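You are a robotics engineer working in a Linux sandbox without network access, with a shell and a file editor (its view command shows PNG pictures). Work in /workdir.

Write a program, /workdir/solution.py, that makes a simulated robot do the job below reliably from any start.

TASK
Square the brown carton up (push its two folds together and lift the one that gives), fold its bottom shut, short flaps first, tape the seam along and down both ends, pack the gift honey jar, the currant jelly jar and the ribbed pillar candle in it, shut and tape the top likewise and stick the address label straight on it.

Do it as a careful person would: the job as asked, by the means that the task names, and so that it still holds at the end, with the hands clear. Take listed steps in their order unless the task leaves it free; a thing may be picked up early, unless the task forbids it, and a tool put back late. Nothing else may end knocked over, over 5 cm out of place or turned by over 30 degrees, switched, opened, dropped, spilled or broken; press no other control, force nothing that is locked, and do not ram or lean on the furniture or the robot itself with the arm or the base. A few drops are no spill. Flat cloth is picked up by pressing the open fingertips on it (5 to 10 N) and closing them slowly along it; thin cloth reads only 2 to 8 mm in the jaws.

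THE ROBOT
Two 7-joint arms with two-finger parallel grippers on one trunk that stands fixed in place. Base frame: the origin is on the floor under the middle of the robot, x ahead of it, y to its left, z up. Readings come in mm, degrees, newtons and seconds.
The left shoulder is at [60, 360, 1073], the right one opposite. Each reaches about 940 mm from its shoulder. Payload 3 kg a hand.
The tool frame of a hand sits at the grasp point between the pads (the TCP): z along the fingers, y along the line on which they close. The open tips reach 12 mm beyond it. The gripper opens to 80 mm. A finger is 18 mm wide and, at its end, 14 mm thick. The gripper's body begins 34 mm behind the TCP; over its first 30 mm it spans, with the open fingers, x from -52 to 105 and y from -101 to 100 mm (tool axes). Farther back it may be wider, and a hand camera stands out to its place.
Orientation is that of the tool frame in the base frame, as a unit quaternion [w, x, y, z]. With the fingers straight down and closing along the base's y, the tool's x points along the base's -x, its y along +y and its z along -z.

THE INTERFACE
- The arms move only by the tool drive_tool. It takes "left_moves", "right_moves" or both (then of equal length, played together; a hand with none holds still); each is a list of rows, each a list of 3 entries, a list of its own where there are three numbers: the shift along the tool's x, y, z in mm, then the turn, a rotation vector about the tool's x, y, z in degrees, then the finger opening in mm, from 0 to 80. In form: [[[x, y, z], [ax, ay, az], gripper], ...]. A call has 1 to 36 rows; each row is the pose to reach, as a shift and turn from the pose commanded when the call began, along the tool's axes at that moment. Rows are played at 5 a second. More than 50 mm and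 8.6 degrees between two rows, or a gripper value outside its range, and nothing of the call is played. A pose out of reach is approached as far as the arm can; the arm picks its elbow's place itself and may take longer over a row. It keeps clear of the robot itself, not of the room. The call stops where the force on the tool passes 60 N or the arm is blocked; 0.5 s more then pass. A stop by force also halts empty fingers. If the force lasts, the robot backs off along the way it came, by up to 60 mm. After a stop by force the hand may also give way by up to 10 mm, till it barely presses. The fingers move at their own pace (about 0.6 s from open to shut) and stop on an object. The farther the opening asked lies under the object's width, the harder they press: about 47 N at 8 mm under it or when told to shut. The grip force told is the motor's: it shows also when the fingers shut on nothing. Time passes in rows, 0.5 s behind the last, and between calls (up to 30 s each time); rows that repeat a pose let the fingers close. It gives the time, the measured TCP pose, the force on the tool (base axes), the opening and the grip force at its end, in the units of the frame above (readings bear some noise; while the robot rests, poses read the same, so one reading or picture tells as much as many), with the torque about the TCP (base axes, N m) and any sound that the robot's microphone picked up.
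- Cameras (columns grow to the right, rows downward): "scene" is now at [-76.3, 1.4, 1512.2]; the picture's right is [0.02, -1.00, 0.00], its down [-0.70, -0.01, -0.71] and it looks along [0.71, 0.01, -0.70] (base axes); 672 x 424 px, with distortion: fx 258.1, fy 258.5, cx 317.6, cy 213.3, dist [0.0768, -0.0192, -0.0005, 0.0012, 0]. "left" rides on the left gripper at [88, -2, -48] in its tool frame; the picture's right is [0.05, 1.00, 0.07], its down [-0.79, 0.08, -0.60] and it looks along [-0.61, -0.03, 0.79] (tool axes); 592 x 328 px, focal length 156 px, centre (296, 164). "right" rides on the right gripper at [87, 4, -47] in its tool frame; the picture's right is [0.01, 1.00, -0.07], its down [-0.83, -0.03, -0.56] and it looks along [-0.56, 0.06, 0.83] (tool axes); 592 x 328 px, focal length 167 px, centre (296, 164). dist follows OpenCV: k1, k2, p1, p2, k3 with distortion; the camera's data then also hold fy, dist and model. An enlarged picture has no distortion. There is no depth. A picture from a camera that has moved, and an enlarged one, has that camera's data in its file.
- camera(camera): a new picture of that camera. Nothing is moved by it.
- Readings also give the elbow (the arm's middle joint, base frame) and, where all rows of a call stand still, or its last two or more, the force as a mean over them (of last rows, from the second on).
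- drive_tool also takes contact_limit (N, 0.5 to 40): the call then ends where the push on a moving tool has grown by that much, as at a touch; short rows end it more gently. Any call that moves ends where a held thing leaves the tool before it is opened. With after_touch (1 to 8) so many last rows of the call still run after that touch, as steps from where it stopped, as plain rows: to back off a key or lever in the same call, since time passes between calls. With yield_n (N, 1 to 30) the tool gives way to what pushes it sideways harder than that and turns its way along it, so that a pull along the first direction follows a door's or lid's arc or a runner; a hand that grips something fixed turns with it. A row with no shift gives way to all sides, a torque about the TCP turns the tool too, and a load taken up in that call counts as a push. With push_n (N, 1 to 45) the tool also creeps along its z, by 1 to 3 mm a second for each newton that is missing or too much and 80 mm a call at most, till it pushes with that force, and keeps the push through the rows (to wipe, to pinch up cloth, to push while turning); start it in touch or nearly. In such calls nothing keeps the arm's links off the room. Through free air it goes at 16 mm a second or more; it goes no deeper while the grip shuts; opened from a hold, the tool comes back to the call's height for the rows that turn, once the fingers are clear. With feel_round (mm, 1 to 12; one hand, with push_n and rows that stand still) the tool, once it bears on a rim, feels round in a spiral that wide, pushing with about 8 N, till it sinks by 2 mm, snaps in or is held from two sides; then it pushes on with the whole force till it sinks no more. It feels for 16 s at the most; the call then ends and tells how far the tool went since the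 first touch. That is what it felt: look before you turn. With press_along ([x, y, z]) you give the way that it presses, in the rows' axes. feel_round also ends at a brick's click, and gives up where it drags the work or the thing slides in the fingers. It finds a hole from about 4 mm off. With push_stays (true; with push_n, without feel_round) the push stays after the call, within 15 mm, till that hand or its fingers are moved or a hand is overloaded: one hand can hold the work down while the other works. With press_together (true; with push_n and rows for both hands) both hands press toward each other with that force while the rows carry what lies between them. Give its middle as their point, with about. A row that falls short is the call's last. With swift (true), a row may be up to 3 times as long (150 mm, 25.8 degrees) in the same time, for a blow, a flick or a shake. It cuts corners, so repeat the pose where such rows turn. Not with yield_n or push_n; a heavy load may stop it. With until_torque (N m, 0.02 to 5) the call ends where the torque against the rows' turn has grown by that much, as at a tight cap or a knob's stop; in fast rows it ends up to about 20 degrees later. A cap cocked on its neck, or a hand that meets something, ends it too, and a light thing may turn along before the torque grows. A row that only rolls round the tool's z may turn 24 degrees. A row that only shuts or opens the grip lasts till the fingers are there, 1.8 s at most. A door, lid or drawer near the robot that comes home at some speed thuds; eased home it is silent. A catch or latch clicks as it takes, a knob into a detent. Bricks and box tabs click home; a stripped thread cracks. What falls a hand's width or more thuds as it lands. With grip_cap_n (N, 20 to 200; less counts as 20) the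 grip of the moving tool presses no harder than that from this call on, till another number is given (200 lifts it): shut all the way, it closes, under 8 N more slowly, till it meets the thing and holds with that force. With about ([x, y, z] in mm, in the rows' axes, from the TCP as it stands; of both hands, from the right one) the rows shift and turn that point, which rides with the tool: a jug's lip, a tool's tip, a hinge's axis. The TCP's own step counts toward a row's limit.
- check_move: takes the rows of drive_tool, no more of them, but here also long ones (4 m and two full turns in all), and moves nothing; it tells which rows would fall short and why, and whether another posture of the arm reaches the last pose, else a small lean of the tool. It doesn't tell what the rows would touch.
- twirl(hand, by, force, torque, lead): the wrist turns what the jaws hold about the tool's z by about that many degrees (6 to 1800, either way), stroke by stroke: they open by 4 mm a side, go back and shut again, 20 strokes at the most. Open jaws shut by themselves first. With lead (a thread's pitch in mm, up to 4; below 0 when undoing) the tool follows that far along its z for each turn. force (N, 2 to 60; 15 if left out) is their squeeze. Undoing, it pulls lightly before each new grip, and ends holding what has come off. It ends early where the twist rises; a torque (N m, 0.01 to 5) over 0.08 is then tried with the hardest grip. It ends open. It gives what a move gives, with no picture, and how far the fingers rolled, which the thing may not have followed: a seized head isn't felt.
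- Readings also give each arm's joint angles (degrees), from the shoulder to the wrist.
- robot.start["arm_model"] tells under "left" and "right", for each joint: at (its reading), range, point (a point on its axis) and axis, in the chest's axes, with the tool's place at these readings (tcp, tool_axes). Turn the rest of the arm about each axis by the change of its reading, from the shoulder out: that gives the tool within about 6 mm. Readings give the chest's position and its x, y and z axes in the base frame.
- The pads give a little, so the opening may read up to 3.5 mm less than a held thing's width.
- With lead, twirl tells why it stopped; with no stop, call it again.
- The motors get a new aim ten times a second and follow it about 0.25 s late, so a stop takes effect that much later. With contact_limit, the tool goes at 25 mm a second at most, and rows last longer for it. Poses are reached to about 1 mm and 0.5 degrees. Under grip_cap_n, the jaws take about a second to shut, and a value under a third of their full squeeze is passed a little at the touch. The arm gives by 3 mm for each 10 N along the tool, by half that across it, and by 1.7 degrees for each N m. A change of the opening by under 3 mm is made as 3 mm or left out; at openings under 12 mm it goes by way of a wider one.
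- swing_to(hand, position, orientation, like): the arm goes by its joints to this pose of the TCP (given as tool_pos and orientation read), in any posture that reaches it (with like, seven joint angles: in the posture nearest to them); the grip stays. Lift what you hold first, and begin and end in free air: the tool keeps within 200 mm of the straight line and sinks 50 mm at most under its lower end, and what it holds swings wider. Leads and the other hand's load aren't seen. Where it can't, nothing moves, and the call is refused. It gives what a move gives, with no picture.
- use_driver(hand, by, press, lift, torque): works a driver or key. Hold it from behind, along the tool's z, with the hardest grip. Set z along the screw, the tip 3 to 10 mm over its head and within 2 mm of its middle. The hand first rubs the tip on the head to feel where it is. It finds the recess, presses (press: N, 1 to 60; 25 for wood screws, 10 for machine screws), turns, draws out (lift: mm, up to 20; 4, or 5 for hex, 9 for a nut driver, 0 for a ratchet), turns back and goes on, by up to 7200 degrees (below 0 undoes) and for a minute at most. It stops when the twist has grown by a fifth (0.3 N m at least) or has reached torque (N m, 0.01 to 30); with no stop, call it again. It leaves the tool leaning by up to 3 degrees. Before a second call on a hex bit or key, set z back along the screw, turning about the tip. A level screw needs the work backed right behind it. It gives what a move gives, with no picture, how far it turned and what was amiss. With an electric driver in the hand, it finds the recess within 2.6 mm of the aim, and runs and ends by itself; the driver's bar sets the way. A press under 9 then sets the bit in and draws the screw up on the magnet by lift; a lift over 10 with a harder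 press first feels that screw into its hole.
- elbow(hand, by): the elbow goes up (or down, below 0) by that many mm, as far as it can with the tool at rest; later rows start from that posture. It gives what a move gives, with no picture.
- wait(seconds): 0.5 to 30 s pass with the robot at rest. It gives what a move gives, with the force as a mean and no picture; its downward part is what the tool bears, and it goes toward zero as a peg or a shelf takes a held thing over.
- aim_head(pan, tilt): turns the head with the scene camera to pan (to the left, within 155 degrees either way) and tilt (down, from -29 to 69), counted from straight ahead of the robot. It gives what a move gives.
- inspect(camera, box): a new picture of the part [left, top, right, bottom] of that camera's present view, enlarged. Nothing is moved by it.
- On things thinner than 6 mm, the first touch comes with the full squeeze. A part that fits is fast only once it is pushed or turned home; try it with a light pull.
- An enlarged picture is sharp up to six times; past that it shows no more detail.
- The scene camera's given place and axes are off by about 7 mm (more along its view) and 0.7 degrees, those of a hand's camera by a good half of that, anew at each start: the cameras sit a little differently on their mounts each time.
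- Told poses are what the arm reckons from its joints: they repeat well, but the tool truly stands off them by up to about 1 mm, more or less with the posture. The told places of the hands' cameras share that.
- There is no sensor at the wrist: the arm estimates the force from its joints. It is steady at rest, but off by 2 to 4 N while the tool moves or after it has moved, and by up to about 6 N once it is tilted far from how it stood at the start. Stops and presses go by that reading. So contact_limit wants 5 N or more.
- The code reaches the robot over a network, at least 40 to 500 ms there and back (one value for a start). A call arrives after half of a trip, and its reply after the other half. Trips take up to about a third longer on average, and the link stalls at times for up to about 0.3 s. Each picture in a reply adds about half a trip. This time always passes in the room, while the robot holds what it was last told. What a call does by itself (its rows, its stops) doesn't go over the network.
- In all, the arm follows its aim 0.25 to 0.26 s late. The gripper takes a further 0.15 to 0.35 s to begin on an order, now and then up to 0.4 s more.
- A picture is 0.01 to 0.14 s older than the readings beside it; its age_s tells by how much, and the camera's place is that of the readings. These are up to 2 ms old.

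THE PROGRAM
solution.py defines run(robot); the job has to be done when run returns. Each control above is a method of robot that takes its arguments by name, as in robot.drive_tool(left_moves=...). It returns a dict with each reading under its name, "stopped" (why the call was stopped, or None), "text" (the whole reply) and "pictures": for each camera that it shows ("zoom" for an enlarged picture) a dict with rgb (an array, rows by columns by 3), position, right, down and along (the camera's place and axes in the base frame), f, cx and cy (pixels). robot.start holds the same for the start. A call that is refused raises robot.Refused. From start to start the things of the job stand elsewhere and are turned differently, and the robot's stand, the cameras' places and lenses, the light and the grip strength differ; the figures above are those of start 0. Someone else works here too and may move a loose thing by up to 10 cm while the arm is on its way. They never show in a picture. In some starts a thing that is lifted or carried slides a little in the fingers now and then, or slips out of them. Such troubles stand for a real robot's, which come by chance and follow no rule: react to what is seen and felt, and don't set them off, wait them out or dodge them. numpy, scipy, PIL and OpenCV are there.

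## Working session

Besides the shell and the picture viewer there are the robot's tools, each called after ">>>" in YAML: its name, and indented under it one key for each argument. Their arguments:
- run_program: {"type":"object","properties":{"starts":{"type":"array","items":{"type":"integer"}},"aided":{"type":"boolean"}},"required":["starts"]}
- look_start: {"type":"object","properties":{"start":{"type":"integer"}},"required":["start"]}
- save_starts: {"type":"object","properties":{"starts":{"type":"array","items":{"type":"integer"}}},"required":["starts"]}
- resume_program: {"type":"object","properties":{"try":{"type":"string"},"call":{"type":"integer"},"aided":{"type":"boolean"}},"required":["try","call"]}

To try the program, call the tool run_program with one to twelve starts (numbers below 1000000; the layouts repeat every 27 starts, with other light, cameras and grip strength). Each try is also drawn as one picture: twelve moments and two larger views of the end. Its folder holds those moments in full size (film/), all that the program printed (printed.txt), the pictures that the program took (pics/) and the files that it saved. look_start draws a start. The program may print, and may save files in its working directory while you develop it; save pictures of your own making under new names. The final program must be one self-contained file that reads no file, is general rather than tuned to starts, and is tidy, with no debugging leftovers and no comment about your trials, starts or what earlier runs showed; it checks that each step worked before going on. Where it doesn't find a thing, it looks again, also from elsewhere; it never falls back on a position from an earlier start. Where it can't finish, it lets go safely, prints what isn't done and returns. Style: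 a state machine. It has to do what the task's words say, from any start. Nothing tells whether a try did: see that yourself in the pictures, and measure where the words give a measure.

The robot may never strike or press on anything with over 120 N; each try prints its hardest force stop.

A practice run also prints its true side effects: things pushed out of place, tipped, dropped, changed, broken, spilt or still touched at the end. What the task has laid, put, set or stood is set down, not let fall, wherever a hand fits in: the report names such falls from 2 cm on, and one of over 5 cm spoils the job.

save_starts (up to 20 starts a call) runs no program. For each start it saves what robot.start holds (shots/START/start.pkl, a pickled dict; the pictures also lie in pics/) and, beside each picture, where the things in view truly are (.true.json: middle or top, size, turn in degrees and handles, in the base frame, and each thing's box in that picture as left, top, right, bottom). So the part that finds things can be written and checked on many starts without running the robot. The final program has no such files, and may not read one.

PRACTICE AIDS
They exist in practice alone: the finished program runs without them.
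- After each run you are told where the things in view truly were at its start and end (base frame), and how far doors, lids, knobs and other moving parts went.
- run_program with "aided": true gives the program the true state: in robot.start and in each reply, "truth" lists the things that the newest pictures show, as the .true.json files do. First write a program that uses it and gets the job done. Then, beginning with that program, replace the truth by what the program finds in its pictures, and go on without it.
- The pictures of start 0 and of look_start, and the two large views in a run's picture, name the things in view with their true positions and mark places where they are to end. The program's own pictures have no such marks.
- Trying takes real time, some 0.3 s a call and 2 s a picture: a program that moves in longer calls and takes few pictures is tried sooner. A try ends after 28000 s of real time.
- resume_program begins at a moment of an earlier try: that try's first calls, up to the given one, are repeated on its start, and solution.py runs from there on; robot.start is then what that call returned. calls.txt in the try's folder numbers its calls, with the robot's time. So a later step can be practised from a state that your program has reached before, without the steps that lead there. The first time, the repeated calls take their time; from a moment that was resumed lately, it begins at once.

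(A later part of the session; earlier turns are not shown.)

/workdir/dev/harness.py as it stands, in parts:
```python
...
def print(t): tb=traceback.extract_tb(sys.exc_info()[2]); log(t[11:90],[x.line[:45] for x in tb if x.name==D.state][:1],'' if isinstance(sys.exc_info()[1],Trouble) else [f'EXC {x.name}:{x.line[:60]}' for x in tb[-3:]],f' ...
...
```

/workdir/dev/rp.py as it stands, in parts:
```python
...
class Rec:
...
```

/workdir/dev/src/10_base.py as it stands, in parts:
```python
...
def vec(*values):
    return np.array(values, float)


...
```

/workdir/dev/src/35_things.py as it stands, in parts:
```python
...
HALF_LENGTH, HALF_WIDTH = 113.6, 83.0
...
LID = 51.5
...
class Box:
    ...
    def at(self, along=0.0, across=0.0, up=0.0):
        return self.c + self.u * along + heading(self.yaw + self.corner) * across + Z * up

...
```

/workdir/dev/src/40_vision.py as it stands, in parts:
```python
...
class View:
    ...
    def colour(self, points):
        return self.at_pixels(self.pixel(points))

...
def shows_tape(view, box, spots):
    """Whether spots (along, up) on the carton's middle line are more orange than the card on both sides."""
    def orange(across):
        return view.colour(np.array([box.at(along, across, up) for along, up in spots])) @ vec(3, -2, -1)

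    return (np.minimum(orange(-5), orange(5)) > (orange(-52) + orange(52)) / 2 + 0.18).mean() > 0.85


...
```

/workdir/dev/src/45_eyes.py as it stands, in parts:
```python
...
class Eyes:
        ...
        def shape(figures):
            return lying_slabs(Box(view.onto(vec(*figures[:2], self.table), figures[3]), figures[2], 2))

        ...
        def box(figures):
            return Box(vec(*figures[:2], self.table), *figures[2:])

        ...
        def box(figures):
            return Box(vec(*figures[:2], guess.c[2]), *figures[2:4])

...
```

View /tmp/ends149.png

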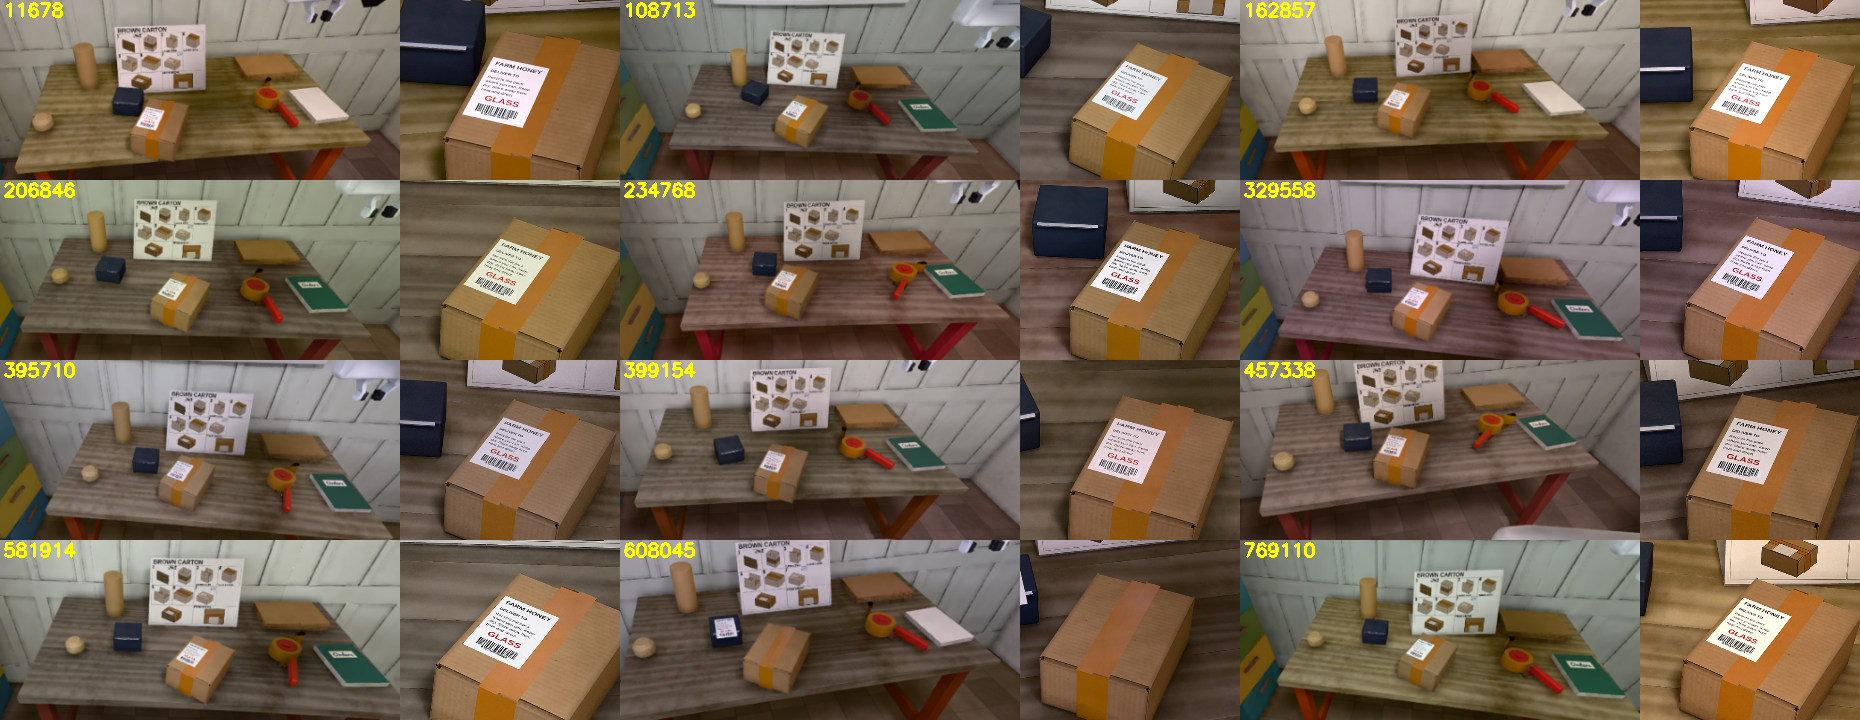

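```bash
cd /workdir/dev; md5sum ../solution.py; grep -n "def shows_tape" -A45 src/40_vision.py; grep -n "def seam_is_taped" -B2 -A45 src/45_eyes.py; grep -n "def is_shut" -A25 src/45_eyes.py; grep -n "def check_tape" -A30 src/60_job.py
```

```text
07fd39bd8c1b398a094f004b34fd580e  ../solution.py
233:def shows_tape(view, box, spots):
234-    """Whether spots (along, up) on the carton's middle line are more orange than the card on both sides."""
235-    def orange(across):
236-        return view.colour(np.array([box.at(along, across, up) for along, up in spots])) @ vec(3, -2, -1)
237-
238-    return (np.minimum(orange(-5), orange(5)) > (orange(-52) + orange(52)) / 2 + 0.18).mean() > 0.85
239-
240-
241-# ---------------------------------------------------------------- fitting the carton to a picture
242-
243-def slabs(box, upper, lower):
244-    """Walls and flaps of an upright carton, each as a corner and three edges; upper and lower are flap angles."""
245-    parts = []
246-    for wall, up, down in zip(WALLS, upper, lower):
247-        half, rim = (LONG_HINGE[0], SHORT_HINGE[1]) if wall[0] else (SHORT_HINGE[0], LONG_HINGE[1])
248-        panels = (0, -2 * rim, half, 1), (up, FLAP - 1, half - 3, 1), (down, FLAP - 1, half - 3, -1)
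249-        for angle, length, width, mirror in panels:
250-            spots = ((0, 0, -width), (length, 0, -width), (0, 0, width), (0, CARD, -width))
251-            corner, *ends = ((box.on_flap(wall, angle, *spot) - box.c) * vec(1, 1, mirror) for spot in spots)
252-            parts.append([box.c + corner, *(end - corner for end in ends)])
253-    return np.array(parts)
254-
255-
256-def lying_slabs(box):
257-    """The same of a carton that lies on a long wall, whose middle is box.c."""
258-    tube = Box(heading(box.corner) * LONG_HINGE[0] + Y * CARD, 0, box.corner)
259-    parts = slabs(tube, [0] * 4, [0] * 4) @ np.array([box.u, Z, -box.v])
260-    parts[:, 0] += box.c
261-    return parts
262-
263-
264-CORNERS = list(product((0, 1), repeat=2))
265-EDGE_MARKS = np.array([[(1, t, end, face), (0, 1, 0, 0)] for t in np.linspace(0.08, 0.92, 7) for end, face in CORNERS] +
266-                      [[(1, end, t, face), (0, 0, 1, 0)] for t in np.linspace(0.05, 0.95, 10) for end, face in CORNERS])
267-FREE_EDGES = EDGE_MARKS[:, 0, 1] > 0.3
268-RIGHT_FLAP = slice(10, 11)
269-NO_SLABS, NO_BALLS = np.zeros((0, 4, 3)), np.zeros((0, 4))
270-
271-
272-def edge_marks(parts):
273-    """Points on the edges of slabs, and the directions of those edges."""
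274-    return np.einsum("mek,skx->esmx", EDGE_MARKS, parts).reshape(2, -1, 3)
275-
276-
277-def hidden(points, eye, parts, balls):
278-    """Which points lie behind slabs or balls."""
133-                   for parts in shapes)
134-
135:    def seam_is_taped(self, box):
136-        view = self.look(box.at(up=LID), 140, height=30)
137-        return shows_tape(view, box, [(along, LID) for along in range(-100, 101, 10)])
138-
139-    def end_is_taped(self, box, end, camera):
140-        view = self.look(box.at(end * HALF_LENGTH, 0, 20), 70, camera, 40)
141-        return shows_tape(view, box, [(end * HALF_LENGTH, LID - down) for down in range(12, 29, 2)])
142-
143-    def table_edge(self, flat):
144-        """The table's front edge, as a Box on it whose u points over the table."""
145-        def change(edge, height):
146-            line = edge.at(up=height) + np.arange(-450, 450, 10)[:, None] * edge.v
147-            colour = view.colour(line + depths[:, None, None] * edge.u)
148-            return contrast(np.median(colour[:-3] - colour[3:], 1), 0, 0.15)
149-
150-        view, depths, edges = self.overview(), np.arange(0, -230, -2.0), []
151-        for yaw in np.arange(-20, 20.1, 0.5):
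152-            edge = Box(flat.at(80) - X * 70, yaw)
153-            score = change(edge, 0) + change(edge, -TABLE_TOP)
154-            edges.append((score.max(), Box(edge.at(depths[score.argmax()] - 3), yaw)))
155-        score, edge = max(edges, key=lambda found: found[0])
156-        require(score > 0.4, "the table's edge is not to be seen")
157-        return edge
158-
159-    def label(self):
160-        """The address label on its feeder: a light oblong of its size with a dark surround."""
161-        view, points = self.overview(), grid(BENCH + vec(60, 0, self.table + LABEL_HEIGHT), BENCH_HALF, 2)
162-        for level in np.arange(4.0, 5.3, 0.2):
163-            for rough in light_oblongs(view, points, level, 2):
164-                if lightness_beside(view, rough, -5) > 1.7 * lightness_beside(view, rough, 10):
165-                    if label := self.label_near(rough):
166-                        return label
167-        raise Trouble("the address label is not to be seen")
168-
169-    def label_near(self, rough, camera=None):
170-        """The label, if it lies flat near a place."""
171-        view = self.look(rough.c, 90, camera)
172-        paper = np.percentile(np.exp(view.colour(grid(rough.c, 30, 2)).min(-1)), 75)
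173-        level = math.log((paper + lightness_beside(view, rough, 10)) / 2)
174-        return next(light_oblongs(view, grid(rough.c, 85, 0.5), level, 0.5), None)
175-
176-    def gun(self, edge):
177-        """The tape gun; u runs from the handle to the roller. Overturned, it is mirrored: its corner is -90."""
178-        view, places = self.overview(), self.gun_places(edge, GUN_RED[2])
179-        rough = self.gun_in(view, places)
180-        with suppress(Trouble):
128:    def is_shut(self, box):
129-        """Whether the right long flap, which faces the camera, shows at no open angle."""
130-        view, balls, no_shift = self.look(box.at(up=LID), 170), self.arm_balls(), np.zeros((1, 3))
131-        shapes = [slabs(box, (90, 90, 90, angle), SHUT) for angle in range(-84, 67, 3)]
132-        return all(support(view, edge_marks(parts[RIGHT_FLAP])[:, FREE_EDGES], parts, balls, no_shift)[0] < 0.65
133-                   for parts in shapes)
134-
135-    def seam_is_taped(self, box):
136-        view = self.look(box.at(up=LID), 140, height=30)
137-        return shows_tape(view, box, [(along, LID) for along in range(-100, 101, 10)])
138-
139-    def end_is_taped(self, box, end, camera):
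140-        view = self.look(box.at(end * HALF_LENGTH, 0, 20), 70, camera, 40)
141-        return shows_tape(view, box, [(end * HALF_LENGTH, LID - down) for down in range(12, 29, 2)])
142-
143-    def table_edge(self, flat):
144-        """The table's front edge, as a Box on it whose u points over the table."""
145-        def change(edge, height):
146-            line = edge.at(up=height) + np.arange(-450, 450, 10)[:, None] * edge.v
147-            colour = view.colour(line + depths[:, None, None] * edge.u)
148-            return contrast(np.median(colour[:-3] - colour[3:], 1), 0, 0.15)
149-
150-        view, depths, edges = self.overview(), np.arange(0, -230, -2.0), []
151-        for yaw in np.arange(-20, 20.1, 0.5):
152-            edge = Box(flat.at(80) - X * 70, yaw)
153-            score = change(edge, 0) + change(edge, -TABLE_TOP)
743:    def check_tape(self):
744-        bot, eyes = self.bot, self.eyes
745-        self.see(SHUT)
746-        require(eyes.is_shut(self.box) and eyes.seam_is_taped(self.box), "the seam is not taped all along")
747-        require(eyes.end_is_taped(self.box, -1, "scene"), "the near end is not taped")
748-        bot.both(bot.begin([peek_script(self.box, lean) for lean in (10, 0, -10)])["peek"], hold=2)
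749-        require(eyes.end_is_taped(self.box, 1, "right"), "the far end is not taped")
750-        bot.park()
751-        if self.bottom_shut:
752-            self.done("taping its top")
753-            return "make_room"
754-        self.done("taping its bottom")
755-        return "turn_over"
756-
757-    # ------------------------------------------------------------ states: goods and label
758-
759-    def ways_into(self, good, place, camera):
760-        """The scripts that take a good to a place in the carton, where the hand's camera has to point a given way."""
761-        box, start = self.box, self.goods[good]
762-        spins = (camera - box.yaw) % 360 - vec(0, 360) if box.holds(start) else vec(0, 45, -45, 90, -90, 180, -180)
763-        hands = sorted(HANDS, key=lambda hand: max(stretch(hand, place), stretch(hand, start)))
764-        return self.with_room(good, [carry_script(hand, good, start, place, camera - spin, spin, 190)
765-                                     for hand in hands if stretch(hand, start) < 770 for spin in spins], TAKING)
766-
767-    def pack(self):
768-        """Fills the next place in the carton. Where no hand reaches both good and place, it goes by the last place."""
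769-        if not self.unpacked:
770-            self.done("packing")
771-            return "fold_short"
772-        self.find_goods()
773-        box = self.box
```

```bash
cd /workdir; cat runs/149_start608045/printed.txt | tail -30; ls runs/149_start608045/pics | tail -60 | tr '\n' ' '; cat dev/t_gun.py; ls runs/*/see_*_seam_is_taped_.pkl | wc -l;  ls runs/*/see_*_end_is_taped_.pkl | wc -l
```

```text
Trouble in pack: the jelly jar is not in the jaws
Trouble in check_tape: the seam is not taped all along
Trouble in check_tape: the seam is not taped all along
Trouble in check_tape: the seam is not taped all along
Not done: taping its top, labelling
586_zoom.json 586_zoom.png 650_zoom.json 650_zoom.png 651_zoom.json 651_zoom.png 652_zoom.json 652_zoom.png 654_zoom.json 654_zoom.png 655_zoom.json 655_zoom.png 659_zoom.json 659_zoom.png 660_zoom.json 660_zoom.png 661_zoom.json 661_zoom.png 668_zoom.json 668_zoom.png 669_zoom.json 669_zoom.png 673_zoom.json 673_zoom.png 679_zoom.json 679_zoom.png 748_zoom.json 748_zoom.png 749_zoom.json 749_zoom.png 750_zoom.json 750_zoom.png 751_zoom.json 751_zoom.png 752_zoom.json 752_zoom.png 756_zoom.json 756_zoom.png 757_zoom.json 757_zoom.png 759_zoom.json 759_zoom.png 766_zoom.json 766_zoom.png 767_zoom.json 767_zoom.png 771_zoom.json 771_zoom.png 777_zoom.json 777_zoom.png 842_zoom.json 842_zoom.png 843_zoom.json 843_zoom.png 844_zoom.json 844_zoom.png 845_zoom.json 845_zoom.png 846_zoom.json 846_zoom.png import glob,time,base64,os,builtins
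os.chdir('/tmp')
src=''.join(open(f).read() for f in sorted(glob.glob('/workdir/dev/src/*.py')))+open('/workdir/dev/harness.py').read()
exec(src); print=builtins.print
class Got(Exception): pass
def plan(s,*a,**k):
    p=_plan(s,*a,**k); k.pop('avoid',0); D.last=round(max(-99,p.margin)),round(max(-99,_plan(s,*a,**k).margin)); return p
Bot.plan=plan
def swing(*a,**k): raise Got()
Bot.swing=swing
for f in sorted(sum((glob.glob(f'/workdir/runs/1[234]*/st_*_{n}_gun.pkl') for n in('return','draw','tip')),[])):
    try:
        u=Up(open(f,'rb')); u.robot=None; job,_,state=u.load(); t=time.time(); r=getattr(job,state)()
    except Got: r='goes'
    except Exception as e: r=repr(e)[:60]
    print(f[14:-4],r,getattr(D,'last',0),round(time.time()-t,1))
413
477
```

```bash
cd /workdir/dev; P=../runs/149_start608045/pics; python mont.py -c 3 -w 500 $P/654_zoom.png $P/655_zoom.png $P/751_zoom.png $P/752_zoom.png $P/845_zoom.png $P/846_zoom.png; cat $P/655_zoom.json; cat harness.py; sed -n 1,75p src/40_vision.py; sed -n 1,75p src/45_eyes.py
```

```text
/workdir/runs/149_start608045 (1500, 626) ['654_zoom.png', '655_zoom.png', '751_zoom.png', '752_zoom.png', '845_zoom.png', '846_zoom.png']
{"position": [-74.7, -10.7, 1516.4], "right": [-0.1194, -0.9928, 0.0], "down": [-0.6603, 0.0794, -0.7468], "along": [0.7415, -0.0892, -0.665], "f": 1579.6, "cx": 222.8, "cy": 206.9, "age_s": 0.033}

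# ================= development harness =================
import pickle, base64, traceback, sys, os
np.set_printoptions(suppress=True, precision=0, linewidth=200)
_log=open('log.txt','w'); _tr=open('trace.txt','w'); _jt=open('joints.txt','w'); import re
def log(*a):
    _log.write(' '.join(str(x) for x in a)+'\n'); _log.flush()
def print(t): tb=traceback.extract_tb(sys.exc_info()[2]); log(t[11:90],[x.line[:45] for x in tb if x.name==D.state][:1],'' if isinstance(sys.exc_info()[1],Trouble) else [f'EXC {x.name}:{x.line[:60]}' for x in tb[-3:]],f'@{D.n}')
class D: n=0; verbose=False; truth={}; state=''
def fmt(v,k=0): return ','.join(f'{x:.{k}f}' for x in v)
_call=Bot.call
def call(s,name,**k):
    o=_call(s,name,**k); D.n+=1
    st=[x for x in traceback.extract_stack() if x.name not in('_play','move','go','both','shift','call','step','run','<module>','look','g')]
    _tr.write(f"{D.n} {o.get('clock',0):.0f}s {name[:4]} "+'>'.join(x.name for x in st if x.filename==st[-1].filename)[-32:]+' '+''.join(re.findall(r'\["([a-z ]+)"\]',' '.join(x.line or '' for x in st[-3:]))[-1:])+' |'+' |'.join(f" {h[0]}{'*' if h+'_moves' in k or k.get('hand')==h else ''} {fmt(o[h+'_tool_pos'])} F{fmt(o[h+'_force'])} T{fmt(o[h+'_torque'],1)} g{o[h+'_finger_gap']:.1f}/{o[h+'_grasp_force']:.0f}" for h in HANDS if h+'_force' in o).replace('-0,','0,').replace('-0 ','0 ').replace('-0.0','0').replace('0.0','0')+' | '+' '.join(l[:200] for l in o.get('text','').split('\n') if name=='drive_tool' and not l.startswith(('left_','right_','left j','right j','clock','chest','head p')) and 'as much' not in l)+(' TOUCH' if 'as much' in (o.get('stopped') or '') else ' STOP' if o.get('stopped') else '')+'\n'); _tr.flush()
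    if name in('drive_tool','swing_to','elbow'): _jt.write(f"{D.n} {fmt(o['left_joint angles'])} | {fmt(o['right_joint angles'])} | {fmt(o['right_tool_pos'])}\n"); _jt.flush()
    if 'truth' in o:
        t=o['truth']; t=t.get('things',t) if isinstance(t,dict) else t
        if name in('camera','inspect','aim_head'): D.truth={x['name']:x for x in t}
    extra=[l[:90] for l in o.get('text','').split('\n') if l.startswith(('heard','the ')) and (D.verbose or l!='heard: rip')]
    if o.get('stopped') and (D.verbose or 'as much as' not in o['stopped']): extra.append('TOUCH' if 'as much as' in o['stopped'] else 'STOP '+o['stopped'][10:85])
    if name=='drive_tool' and (D.verbose or extra):
        f=sys._getframe(1)
        if not extra and 'bear' in [x.name for x in traceback.extract_stack(limit=8)]: return o
        while f.f_code.co_name in('_play','move','go','both','shift','jaws','touch','call'): f=f.f_back
        if extra or f.f_code.co_name not in('swing','park'): log(f' [{D.n}] {f.f_code.co_name}:{f.f_lineno-getattr(f.f_code,"co_firstlineno")}',*[f"{h[0]} {fmt(o[h+'_tool_pos'])} F{fmt(o[h+'_force'])} g{o[h+'_finger_gap']:.0f}" for h in HANDS if h+'_moves' in k or D.verbose==2],*extra)
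    elif extra: log(f' [{D.n}]',name,*extra)
    return o
Bot.call=call
_plan=Bot.plan
def plan(s,*a,**k):
    p=_plan(s,*a,**k)
    if (-1e9<p.margin<4 and D.state!='draw_good') or D.verbose: log(f'   plan {p.choice}/{len(a[0])} margin {p.margin:.0f}')
    return p
Bot.plan=plan
def carton(tag=''):
    T=D.truth; out=[]
    for k,t in T.items():
        if 'now' in t and (abs(t['now'])>1.5 and 'back wall' not in k and 'right wall' not in k): out.append(k[13:].replace(' bottom flap','B').replace(' top flap','T').replace(' wall','W')+f"={t['now']:.0f}")
    c=T.get('brown carton'); i=T.get('brown carton inside')
    log('   ',tag,' '.join(sorted(out)),(fmt(c['centre']),c['yaw'],c['tilt']) if c else '', (fmt(i['top']),i['yaw']) if i else '')
def peek(bot,pt=None,half=250,cam='scene'):
    o=bot.call('camera',camera=cam)
    if pt is not None:
        P=o['pictures'][cam]; q=np.array([P['right'],P['down'],P['along']])@(pt-P['position']); H,W=P['rgb'].shape[:2]
        u=P['cx']+P['f']*q[0]/q[2]; v=P['cy']+P['f']*q[1]/q[2]; w=P['f']*half/q[2]; h=w*H/W; T=D.truth
        bot.call('inspect',camera=cam,box=[int(x) for x in(max(0,u-w),max(0,v-h),min(W,u+w),min(H,v+h))]); D.truth={**D.truth,**T}
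def corner_truth():
    T=D.truth; return T['brown carton left wall']['now'] if 'brown carton left wall' in T else T['brown carton right wall']['now'] if 'brown carton right wall' in T else 88
def run(robot):
    if SAVED:
        job,D.n,state=load(robot); state=START or state
    else: job=Job(robot); state='prepare'
    try:
        while state not in('end',STOP_AT):
            save(job,state); D.verbose=VERBOSE.get(state,0); D.state=state
            log(f'={state}@{D.n}')
            state=job.step(state) if hasattr(job,'step') else getattr(job,state)()
        save(job,state); log(f'== {state} @{D.n} t={job.bot.now["clock"]:.0f}')
    except Exception:
        e=sys.exc_info(); log('EXC',repr(e[1]),[f'{x.name}:{x.lineno}' for x in traceback.extract_tb(e[2])][1:],[l for l in job.bot.now.get('text','').split('\n') if not l.startswith(('left_','right_','clock','chest','head'))]); log(job.bot.joints('left'),job.bot.joints('right'))
    peek(job.bot,getattr(job,'box',Box(vec(670,-170,850),0)).c,330); carton('end')
import io
class Pk(pickle.Pickler):
    def persistent_id(s,o):
        if o is s.robot: return 'robot'
        if isinstance(o,np.ndarray) and o.dtype==np.uint8 and o.ndim==3: return o.shape
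        if isinstance(o,Good): return {CANDLE:'CANDLE',HONEY:'HONEY',JELLY:'JELLY'}[o]
        if isinstance(o,type) and globals().get(o.__name__) is o and o.__module__==Job.__module__: return o.__name__
class Up(pickle.Unpickler):
    def persistent_load(s,k): return s.robot if k=='robot' else np.zeros(k,np.uint8) if isinstance(k,tuple) else globals()[k]
def save(job,state):
    now=job.bot.now; job.bot.now={k:v for k,v in now.items() if k not in('pictures','truth','text')}
    with open(f'st_{D.n:04d}_{state}.pkl','wb') as f:
        p=Pk(f); p.robot=job.bot.robot; p.dump((job,D.n,state))
    job.bot.now=now
def load(robot):
    all=[]
    for b in SAVED:
        u=Up(io.BytesIO(base64.b64decode(b))); u.robot=robot; all.append(u.load())
    return min(all,key=lambda j:abs(j[0].bot.now['clock']-robot.start['clock'])+sum(norm(vec(*j[0].bot.now[k])-robot.start[k]) for k in('left_tool_pos','right_tool_pos','chest position')))


# ---------------------------------------------------------------- pictures

class View:
    """An enlarged picture, with its camera's place put right by a mount error (turn and shift in its own axes)."""

    def __init__(self, picture, mount):
        told = np.column_stack([picture["right"], picture["down"], picture["along"]])
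        self.picture, self.size = picture, vec(*picture["rgb"].shape[1::-1])
        self.axes = told @ Rotation.from_rotvec(mount[:3], degrees=True).as_matrix()
        self.eye = vec(*picture["position"]) + told @ mount[3:]
        self.focal, self.centre = picture["f"], vec(picture["cx"] - 0.5, picture["cy"] - 0.5)

    @cached_property
    def logs(self):
        """Logarithms of the colours: their differences do not depend on the light."""
        return np.log(cv2.GaussianBlur(np.float32(self.picture["rgb"]), (0, 0), 0.7) + 10)

    @cached_property
    def edges(self):
        """For each of twelve directions of a line, how near each pixel lies to an edge that runs that way."""
        def slope(angle):
            return np.linalg.norm(right * cos(angle) + down * sin(angle), axis=2, keepdims=True)

        down, right = np.gradient(cv2.GaussianBlur(self.logs, (0, 0), 0.8), axis=(0, 1))
        edges = [contrast(np.maximum(slope(angle + 90) - 3 * slope(angle), 0), 0, 0.03) for angle in range(0, 180, 15)]
        return ndimage.gaussian_filter(ndimage.maximum_filter(ndimage.uniform_filter(edges, (1, 3, 3)), (1, 5, 5)),
                                       (0, 1.5, 1.5))

    def pixel(self, points):
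        seen = (points - self.eye) @ self.axes
        return seen[..., :2] / np.maximum(seen[..., 2:], 1) * self.focal + self.centre

    def shows(self, points):
        pixels = self.pixel(points)
        return ((pixels > 1) & (pixels < self.size - 2)).all(-1)

    def at_pixels(self, pixels):
        where, planes = [pixels[..., 1], pixels[..., 0]], np.moveaxis(self.logs, -1, 0)
        return np.stack([ndimage.map_coordinates(plane, where, order=1, mode="nearest") for plane in planes], -1)

    def colour(self, points):
        return self.at_pixels(self.pixel(points))

    def onto(self, points, height):
        """Moves points along their lines of sight to this height."""
        sight = points - self.eye
        return self.eye + sight * (height - self.eye[2]) / sight[..., 2:]


def grid(middle, half, step):
    """Level points around a middle, as an array of rows (x) by columns (y)."""
    x, y = (np.arange(-h, h + step / 2, step) for h in np.broadcast_to(half, 2))
    return middle + x[:, None, None] * X + y[None, :, None] * Y


def ring(angles):
    return np.array([heading(angle) for angle in angles])


def contrast(a, b, faint=0.08):
    """How clearly two colours differ, from 0 to 1."""
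    step = np.linalg.norm(a - b, axis=-1) ** 2
    return step / (step + faint ** 2)


def hue(colour):
    """From 0 for red to 1 for yellow; not a number where the colour is pale."""
    r, g, b = np.moveaxis(np.exp(colour), -1, 0)
    return (g - b) / np.where(r > 1.9 * np.minimum(g, b), np.maximum(r - b, 1), np.nan)


def is_red(colour):
    return hue(colour) < 0.3


# ---------------------------------------------------------------- finding things

BENCH, BENCH_HALF = vec(720, -170, 0), (270, 720)
TABLE_TOP = 32.0
MOUNT_DOUBT = vec(0.7, 0.7, 0.7, 6, 6, 9)
LOOKOUTS = {"left": vec(520, 150, 400), "right": vec(520, -330, 400)}


class Eyes:
    """Finds the things of the job. Each finder raises Trouble where it does not see its thing."""

    def __init__(self, bot):
        self.bot = bot
        self.camera = "scene"
        self.lenses = dict(bot.now["pictures"])
        self.mounts = {camera: np.zeros(6) for camera in self.lenses}
        self.held_at = {hand: bot.pose(hand) for hand in HANDS}
        self.table = 750.0
        self.fit = 0.0

    def look(self, middle, half, camera=None, height=0.0):
        """An enlarged picture of the room around a point."""
        camera = camera or self.camera
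        corners = middle + np.array(list(product((-1, 1), repeat=3))) * (*np.broadcast_to(half, 2), height)
        if camera in HANDS:
            now, then = self.bot.pose(camera), self.held_at[camera]
            corners = then.p + (corners - now.p) @ now.R @ then.R.T
        lens = View(self.lenses[camera], self.mounts[camera])
        pixels = np.clip(lens.pixel(corners), 0, lens.size)
        extent = lens.size * np.clip(((np.ptp(pixels, axis=0) + 8) / lens.size).max(), 1 / 6, 1)
        low = np.clip((pixels.min(0) + pixels.max(0) - extent) / 2, 0, lens.size - extent)
        reply = self.bot.call("inspect", camera=camera, box=[int(edge) for edge in (*low, *(low + extent))])
        return View(reply["pictures"]["zoom"], self.mounts[camera])

    def seek(self, hand, finder, *arguments):
        """Runs a finder with the head camera and, where that fails, with the camera of a hand held over the table."""
        with suppress(Trouble):
            return finder(*arguments)
        self.bot.go(hand, replace(PARKED[hand], p=LOOKOUTS[hand] + Z * self.table), hold=2)
        self.camera = hand
        try:
            return finder(*arguments)
        finally:
            self.camera = "scene"
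            self.bot.go(hand, PARKED[hand])

    def overview(self):
        return self.look(BENCH + Z * self.table, BENCH_HALF)

    def sight_fingers(self, camera, hand):
        pose = self.bot.pose(hand)
        view = self.look(pose.p, 100 if camera == "scene" else (12, 55), camera, 15)
        return [(view.picture, *seen) for seen in finger_pixels(view, pose, 45 if camera == "scene" else 8)]

    def calibrate(self, camera, sightings):
        """Finds how a camera truly sits, from where it saw fingers. Tells how many of the sightings agree."""
        def misses(mount):
            views = [View(picture, mount) for picture, _, _ in sightings]
            return np.reshape([(view.pixel(point) - pixel) * norm(point - view.eye) / view.focal
                               for view, (_, point, pixel) in zip(views, sightings)], (-1, 2))

        def faults(mount, trust):
            return np.r_[(misses(mount) * trust[:, None]).ravel() / 0.6, mount / MOUNT_DOUBT]

        mount = np.zeros(6)
        for leeway in (40, 20, 10, 5, 3, 3):
            trust = 1 / (1 + (misses(mount) ** 2).sum(1) / leeway ** 2)
            mount = least_squares(faults, mount, args=[trust]).x
        self.mounts[camera] = mount
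        return int((trust > 0.5).sum())

    def arm_balls(self):
        return np.vstack([self.bot.arms[hand].balls(self.bot.joints(hand)) for hand in HANDS])
```

View /tmp/m.png

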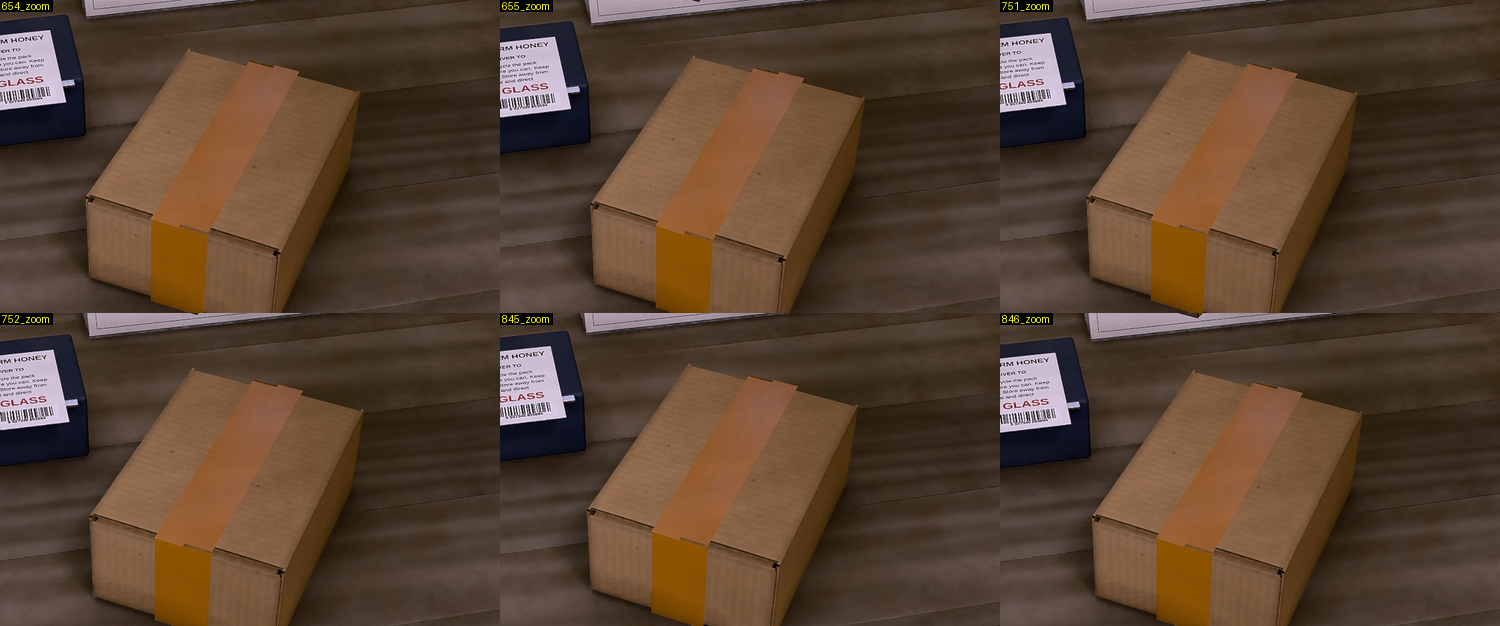

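```bash
cd /workdir/dev; grep -n "see_" *.py | head; ls; python - <<'E'
from PIL import Image
import numpy as np, cv2
for n in (655,752,846):
    a=np.array(Image.open(f'/workdir/runs/149_start608045/pics/{n}_zoom.png').convert('RGB'))
    L=np.log(cv2.GaussianBlur(np.float32(a),(0,0),2)+10); s=a.shape[1]/500
    print(n,a.shape)
    for t in np.linspace(0.05,0.95,7):
        p=(np.array([186,228])*(1-t)+np.array([277,78])*t)*s; d=np.array([55,13])*s
        c=lambda q:L[int(q[1]),int(q[0])]
        x=c(p)-(c(p+d)+c(p-d))/2
        print(np.round(x,2),round(x@[3,-2,-1],2),round(x@[3,-3,0],2))
E
```

```text
aid.py:41:        pickle.dump(dict(name=name,args=[plain(x) for x in a],views=[packv(v) for v in D.views],table=s.table,balls=s.arm_balls(),truth=D.truth),open(f'see_{D.n:04d}_{name}_{a[0].name[:3] if name[:4]=="good" else ""}.pkl','wb'))
aid.py:55:        if name!='label_near' or D.state[-5:]=='label': pickle.dump(dict(name=name,args=[plain(x) for x in a],views=[packv(v) for v in D.views],table=s.table,balls=s.arm_balls(),truth=D.truth),open(f'see_{D.n:04d}_{name}_.pkl','wb'))
low.py:5:    for f in sorted(glob.glob(d+'/see_*upright*'))[:6]:
low.py:7:        out.append(f.split('see_')[1][1:4]+':'+','.join(f"{w[0]}{T[k]['now']:.0f}" for w in('back','front','left','right') if (k:=f'brown carton {w} top flap') in T)+f" {i.get('top',[0,0])[0]:.0f},{i.get('top',[0,0])[1]:.0f},{i.get('yaw',0):.0f}")
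mem.py:9:for f in sorted(glob.glob('/workdir/runs/134_start238/see_*')):
rp.py:11:        s.e=e=Eyes.__new__(Eyes); e.table=d['table']; e.arm_balls=lambda:s.balls; s.view=next((x for x in s.args if isinstance(x,View)),None) or s.views[0]; s.tag=f.split('runs/')[1].replace('_start','/').replace('see_','')[:-4]
t1.py:4:for f,c in (('198/see_0218',(980,-350,780)),('198/see_0221',(980,-350,780)),('218/see_0256',(740,-381,799)),('218/see_0258',(740,-381,799))):
t10.py:8:    n=d.split('start')[-1]; fl=sorted(glob.glob(d+'/see_00[23]*_gun_*.pkl')); ly=sorted(glob.glob(d+'/see_00[23]*_lying*.pkl'))
t11.py:8:    n=d.split('start')[-1]; fl=sorted(glob.glob(d+'/see_00[23]*_gun_*.pkl')); ly=sorted(glob.glob(d+'/see_00[23]*_lying*.pkl'))
t13.py:4:for pat in ('089_start16/see_0384','089_start33/see_0424','089_start37/see_0362','089_start27/see_00[23]?_good_jel'):
aid.py
arm.py
b.py
bak
bp.py
cal.py
cam.py
common.py
e.py
e1.py
ed.py
ends.py
gun_hand.pkl
gun_old.pkl
harness.py
kin.py
last.sh
lay.py
lays.py
ld.py
lf.sh
lg.sh
lib0.py
lint.py
log.txt
low.py
lt.sh
mc.py
mc2.py
mem.py
mk.sh
mont.py
off.py
old_roll.py
pv.py
reach1.py
reach2.py
rp.py
src
st.py
sv.py
t.py
t1.py
t10.py
t11.py
t12.py
t13.py
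t14.py
t15.py
t16.py
t17.py
t18.py
t19.py
t2.py
t20.py
t3.py
t4.py
t49.py
t5.py
t50.py
t6.py
t7.py
t8.py
t9.py
t_gun.py
tcal.py
tfl.py
tg.py
tg2.py
tg3.py
tg4.py
tg5.py
tgh.py
tgn.py
tgood.py
tr.sh
trg.py
tup.py
vg.py
x_slide.txt
xc.py
xc0.py
xc1.py
xs.py
655 (422, 672, 3)
[ 0.1  -0.06 -0.33] 0.74 0.47
[ 0.08 -0.05 -0.22] 0.58 0.42
[ 0.06 -0.08 -0.24] 0.59 0.43
[ 0.12 -0.01 -0.11] 0.48 0.38
[ 0.12  0.   -0.04] 0.4 0.35
[0.15 0.07 0.14] 0.19 0.26
[0.14 0.06 0.15] 0.16 0.26
752 (422, 672, 3)
[ 0.09 -0.07 -0.35] 0.76 0.48
[ 0.09 -0.04 -0.21] 0.57 0.41
[ 0.07 -0.07 -0.21] 0.56 0.42
[ 0.12 -0.01 -0.1 ] 0.47 0.38
[ 0.12  0.01 -0.03] 0.39 0.35
[0.17 0.09 0.16] 0.16 0.24
[0.15 0.07 0.16] 0.14 0.24
846 (422, 672, 3)
[ 0.09 -0.07 -0.36] 0.77 0.48
[ 0.09 -0.05 -0.22] 0.58 0.4
[ 0.08 -0.06 -0.22] 0.58 0.43
[ 0.13  0.   -0.1 ] 0.49 0.38
[ 0.13  0.02 -0.01] 0.37 0.33
[0.16 0.07 0.16] 0.16 0.25
[0.15 0.07 0.14] 0.16 0.24
```

```bash
cd /workdir/dev; cat rp.py; grep -ln "seam_is_taped" t*.py; nproc
```

```text
"""replay of recorded finder calls"""
from sv import *
def mkview(P):
    v=View(dict(P,rgb=cv2.imdecode(P['rgb'],1)),np.zeros(6)); v.axes=P['axes']; v.eye=P['eye']; return v
def unplain(x):
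    if isinstance(x,tuple) and len(x) and isinstance(x[0],str): return mkview(x[1]) if x[0]=='V' else Box(*x[1:]) if x[0]=='B' else next(g for g in GOODS if g.name==x[1])
    return x
class Rec:
    def __init__(s,f):
        s.f=f; d=pickle.load(open(f,'rb')); s.name=d['name']; s.args=[unplain(x) for x in d['args']]; s.views=[mkview(v) for v in d['views']]; s.T=d['truth']; s.balls=d['balls']
        s.e=e=Eyes.__new__(Eyes); e.table=d['table']; e.arm_balls=lambda:s.balls; s.view=next((x for x in s.args if isinstance(x,View)),None) or s.views[0]; s.tag=f.split('runs/')[1].replace('_start','/').replace('see_','')[:-4]
    def __call__(s,*a):
        it=iter(s.views+s.views[-1:]*50); s.e.look=lambda *a,**k:next(it)
        try: return getattr(s.e,s.name)(*(a or s.args))
        except Trouble: return None
def recs(pat): return [Rec(f) for f in sorted(glob.glob('/workdir/runs/'+pat+'*.pkl'))]
2
```

```bash
cd /workdir/dev; cat > t_tape.py <<'E'
from rp import *
import builtins; print=builtins.print
W={'old':vec(3,-2,-1),'rg':vec(3,-3,0)}
def score(view,box,spots,w):
    o=lambda a:view.colour(np.array([box.at(al,a,up) for al,up in spots]))@w
    d=np.sort(np.minimum(o(-5),o(5))-(o(-52)+o(52))/2)
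    return d[int(np.ceil(len(d)*0.15))-1]
for kind in('seam','end'):
    R=[]
    for f in sorted(glob.glob(f'/workdir/runs/*/see_*_{kind}_is_taped_.pkl')):
        try: r=Rec(f)
        except Exception as e: continue
        b=r.args[0]
        spots=[(a,LID) for a in range(-100,101,10)] if kind=='seam' else [(r.args[1]*HALF_LENGTH,LID-d) for d in range(12,29,2)]
        # bare card: the same test on a line beside the tape
        def bare(w):
            o=lambda a:r.view.colour(np.array([b.at(al,a,up) for al,up in spots]))@w
            out=[]
            for s in(1,-1):
                d=np.sort(np.minimum(o(s*42),o(s*48))-(o(-56)+o(56))/2); out.append(d[int(np.ceil(len(d)*0.15))-1])
            return max(out)
        R.append((r.tag,*[score(r.view,b,spots,w) for w in W.values()],*[bare(w) for w in W.values()]))
    A=np.array([x[1:] for x in R]); print(kind,len(R))
    for q in(0,1,5,50,95,99,100): print(q,' '.join(f'{v:.2f}' for v in np.percentile(A,q,axis=0)))
    for x in sorted(R,key=lambda x:min(x[1:3]))[:16]: print(x[0][:18],*[f'{v:.2f}' for v in x[1:]])
E
timeout 500 python t_tape.py
```

```text
seam 413
0 -0.52 -0.22 -0.37 -0.17
1 -0.43 -0.20 -0.30 -0.15
5 -0.36 -0.17 -0.25 -0.13
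50 0.56 0.40 -0.02 -0.02
95 0.91 0.52 0.00 -0.01
99 1.05 0.57 0.01 0.00
100 1.20 0.61 0.01 0.01
108/170/0355_seam_ -0.52 -0.16 -0.28 -0.11
089/18/0263_seam_i -0.46 -0.15 -0.23 -0.13
123/126/0321_seam_ -0.46 -0.14 -0.30 -0.15
094/89/0385_seam_i -0.44 -0.16 -0.29 -0.12
120/126/0345_seam_ -0.43 -0.22 -0.25 -0.11
094/91/0292_seam_i -0.42 -0.18 -0.34 -0.14
122/165/0377_seam_ -0.42 -0.14 -0.27 -0.09
109/195/0359_seam_ -0.41 -0.16 -0.18 -0.10
089/15/0296_seam_i -0.40 -0.17 -0.20 -0.14
130/225/0273_seam_ -0.40 -0.15 -0.33 -0.13
108/126/0370_seam_ -0.40 -0.20 -0.27 -0.13
094/99/0246_seam_i -0.40 -0.16 -0.22 -0.14
104/117/0273_seam_ -0.40 -0.16 -0.22 -0.11
090/63/0270_seam_i -0.39 -0.15 -0.30 -0.12
134/241/0324_seam_ -0.39 -0.13 -0.23 -0.09
116/199/0378_seam_ -0.39 -0.17 -0.27 -0.15
end 477
0 -0.04 -0.03 -0.10 -0.09
1 -0.00 -0.01 -0.08 -0.06
5 0.96 0.34 -0.06 -0.05
50 1.58 0.48 -0.02 -0.02
95 2.42 0.67 0.01 0.00
99 2.54 0.71 0.03 0.01
100 2.63 0.74 0.05 0.02
084/2/0292_end_is_ -0.04 -0.03 0.01 -0.00
084/2/0471_end_is_ -0.04 -0.03 -0.01 -0.01
084/2/0382_end_is_ -0.03 -0.01 0.02 -0.00
084/1/0304_end_is_ -0.02 -0.01 -0.02 -0.02
084/17/0453_end_is -0.02 -0.01 -0.01 -0.02
089/18/0530_end_is -0.00 -0.01 -0.01 -0.01
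084/1/0556_end_is_ 0.00 -0.00 -0.02 -0.02
104/121/0316_end_i 1.11 0.28 -0.03 -0.02
104/117/0520_end_i 1.30 0.29 -0.05 -0.06
089/37/0594_end_is 1.33 0.30 -0.02 -0.02
110/197/0604_end_i 1.00 0.30 -0.03 -0.03
124/207/0514_end_i 1.17 0.31 -0.08 -0.05
134/49/0554_end_is 1.08 0.31 -0.02 -0.01
108/177/0251_end_i 1.00 0.32 -0.06 -0.03
134/268/0301_end_i 1.01 0.32 -0.02 -0.01
086/17/0591_end_is 1.22 0.33 -0.05 -0.05
```

```bash
cd /workdir/dev; grep -n "seam_is_taped" src/*.py; sed -i 's/    for x in sorted(R,key=lambda x:min(x\[1:3\]))\[:16\]: print.*/    for k in(1,2): print(k,[f"{x[0][:12]} {x[1]:.2f} {x[2]:.2f}" for x in sorted(R,key=lambda x:x[k]) if -0.06<x[k]<0.3][:24])/' t_tape.py; timeout 500 python t_tape.py | grep "\["
```

```text
src/45_eyes.py:135:    def seam_is_taped(self, box):
src/60_job.py:614:            if self.eyes.seam_is_taped(box):
src/60_job.py:746:        require(eyes.is_shut(self.box) and eyes.seam_is_taped(self.box), "the seam is not taped all along")
1 ['090/59/0552_ 0.27 0.30', '104/113/0572 0.27 0.31', '104/108/0514 0.28 0.31', '109/194/0541 0.29 0.29']
2 ['093/71/0345_ -0.09 -0.05', '124/221/0688 0.34 0.28', '109/194/0292 0.30 0.29', '109/194/0541 0.29 0.29', '145/23/0318_ 0.47 0.29', '124/221/0397 0.41 0.30', '090/59/0552_ 0.27 0.30']
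1 ['084/2/0292_e -0.04 -0.03', '084/2/0471_e -0.04 -0.03', '084/2/0382_e -0.03 -0.01', '084/1/0304_e -0.02 -0.01', '084/17/0453_ -0.02 -0.01', '089/18/0530_ -0.00 -0.01', '084/1/0556_e 0.00 -0.00']
2 ['084/2/0471_e -0.04 -0.03', '084/2/0292_e -0.04 -0.03', '084/1/0304_e -0.02 -0.01', '084/2/0382_e -0.03 -0.01', '089/18/0530_ -0.00 -0.01', '084/17/0453_ -0.02 -0.01', '084/1/0556_e 0.00 -0.00', '104/121/0316 1.11 0.28', '104/117/0520 1.30 0.29', '089/37/0594_ 1.33 0.30']
```

```bash
cd /workdir/dev; python - <<'E'
p='src/40_vision.py'; s=open(p).read()
old=s[s.index('def shows_tape'):s.index('# ---------------------------------------------------------------- fitting the carton')]
new='''def shows_tape(view, box, spots):
    """Whether spots (along, up) on the carton's middle line are redder than the card on both sides, sheen or not."""
    def redness(across):
        return view.colour(np.array([box.at(along, across, up) for along, up in spots])) @ vec(1, -1, 0)

    return (np.minimum(redness(-5), redness(5)) > (redness(-52) + redness(52)) / 2 + 0.04).mean() > 0.85


'''
open(p,'w').write(s.replace(old,new))
E
cat src/*.py > ../solution.py; python lint.py 20; python -m py_compile ../solution.py; diff ../solution.py bak/final_149.py; cp ../solution.py bak/final_150.py; rm -rf bak/src_150; cp -r src bak/src_150
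```

```text
[]
760,762c760,762
<     """Whether spots (along, up) on the carton's middle line are redder than the card on both sides, sheen or not."""
<     def redness(across):
<         return view.colour(np.array([box.at(along, across, up) for along, up in spots])) @ vec(1, -1, 0)
---
>     """Whether spots (along, up) on the carton's middle line are more orange than the card on both sides."""
>     def orange(across):
>         return view.colour(np.array([box.at(along, across, up) for along, up in spots])) @ vec(3, -2, -1)
764c764
<     return (np.minimum(redness(-5), redness(5)) > (redness(-52) + redness(52)) / 2 + 0.04).mean() > 0.85
---
>     return (np.minimum(orange(-5), orange(5)) > (orange(-52) + orange(52)) / 2 + 0.18).mean() > 0.85
```

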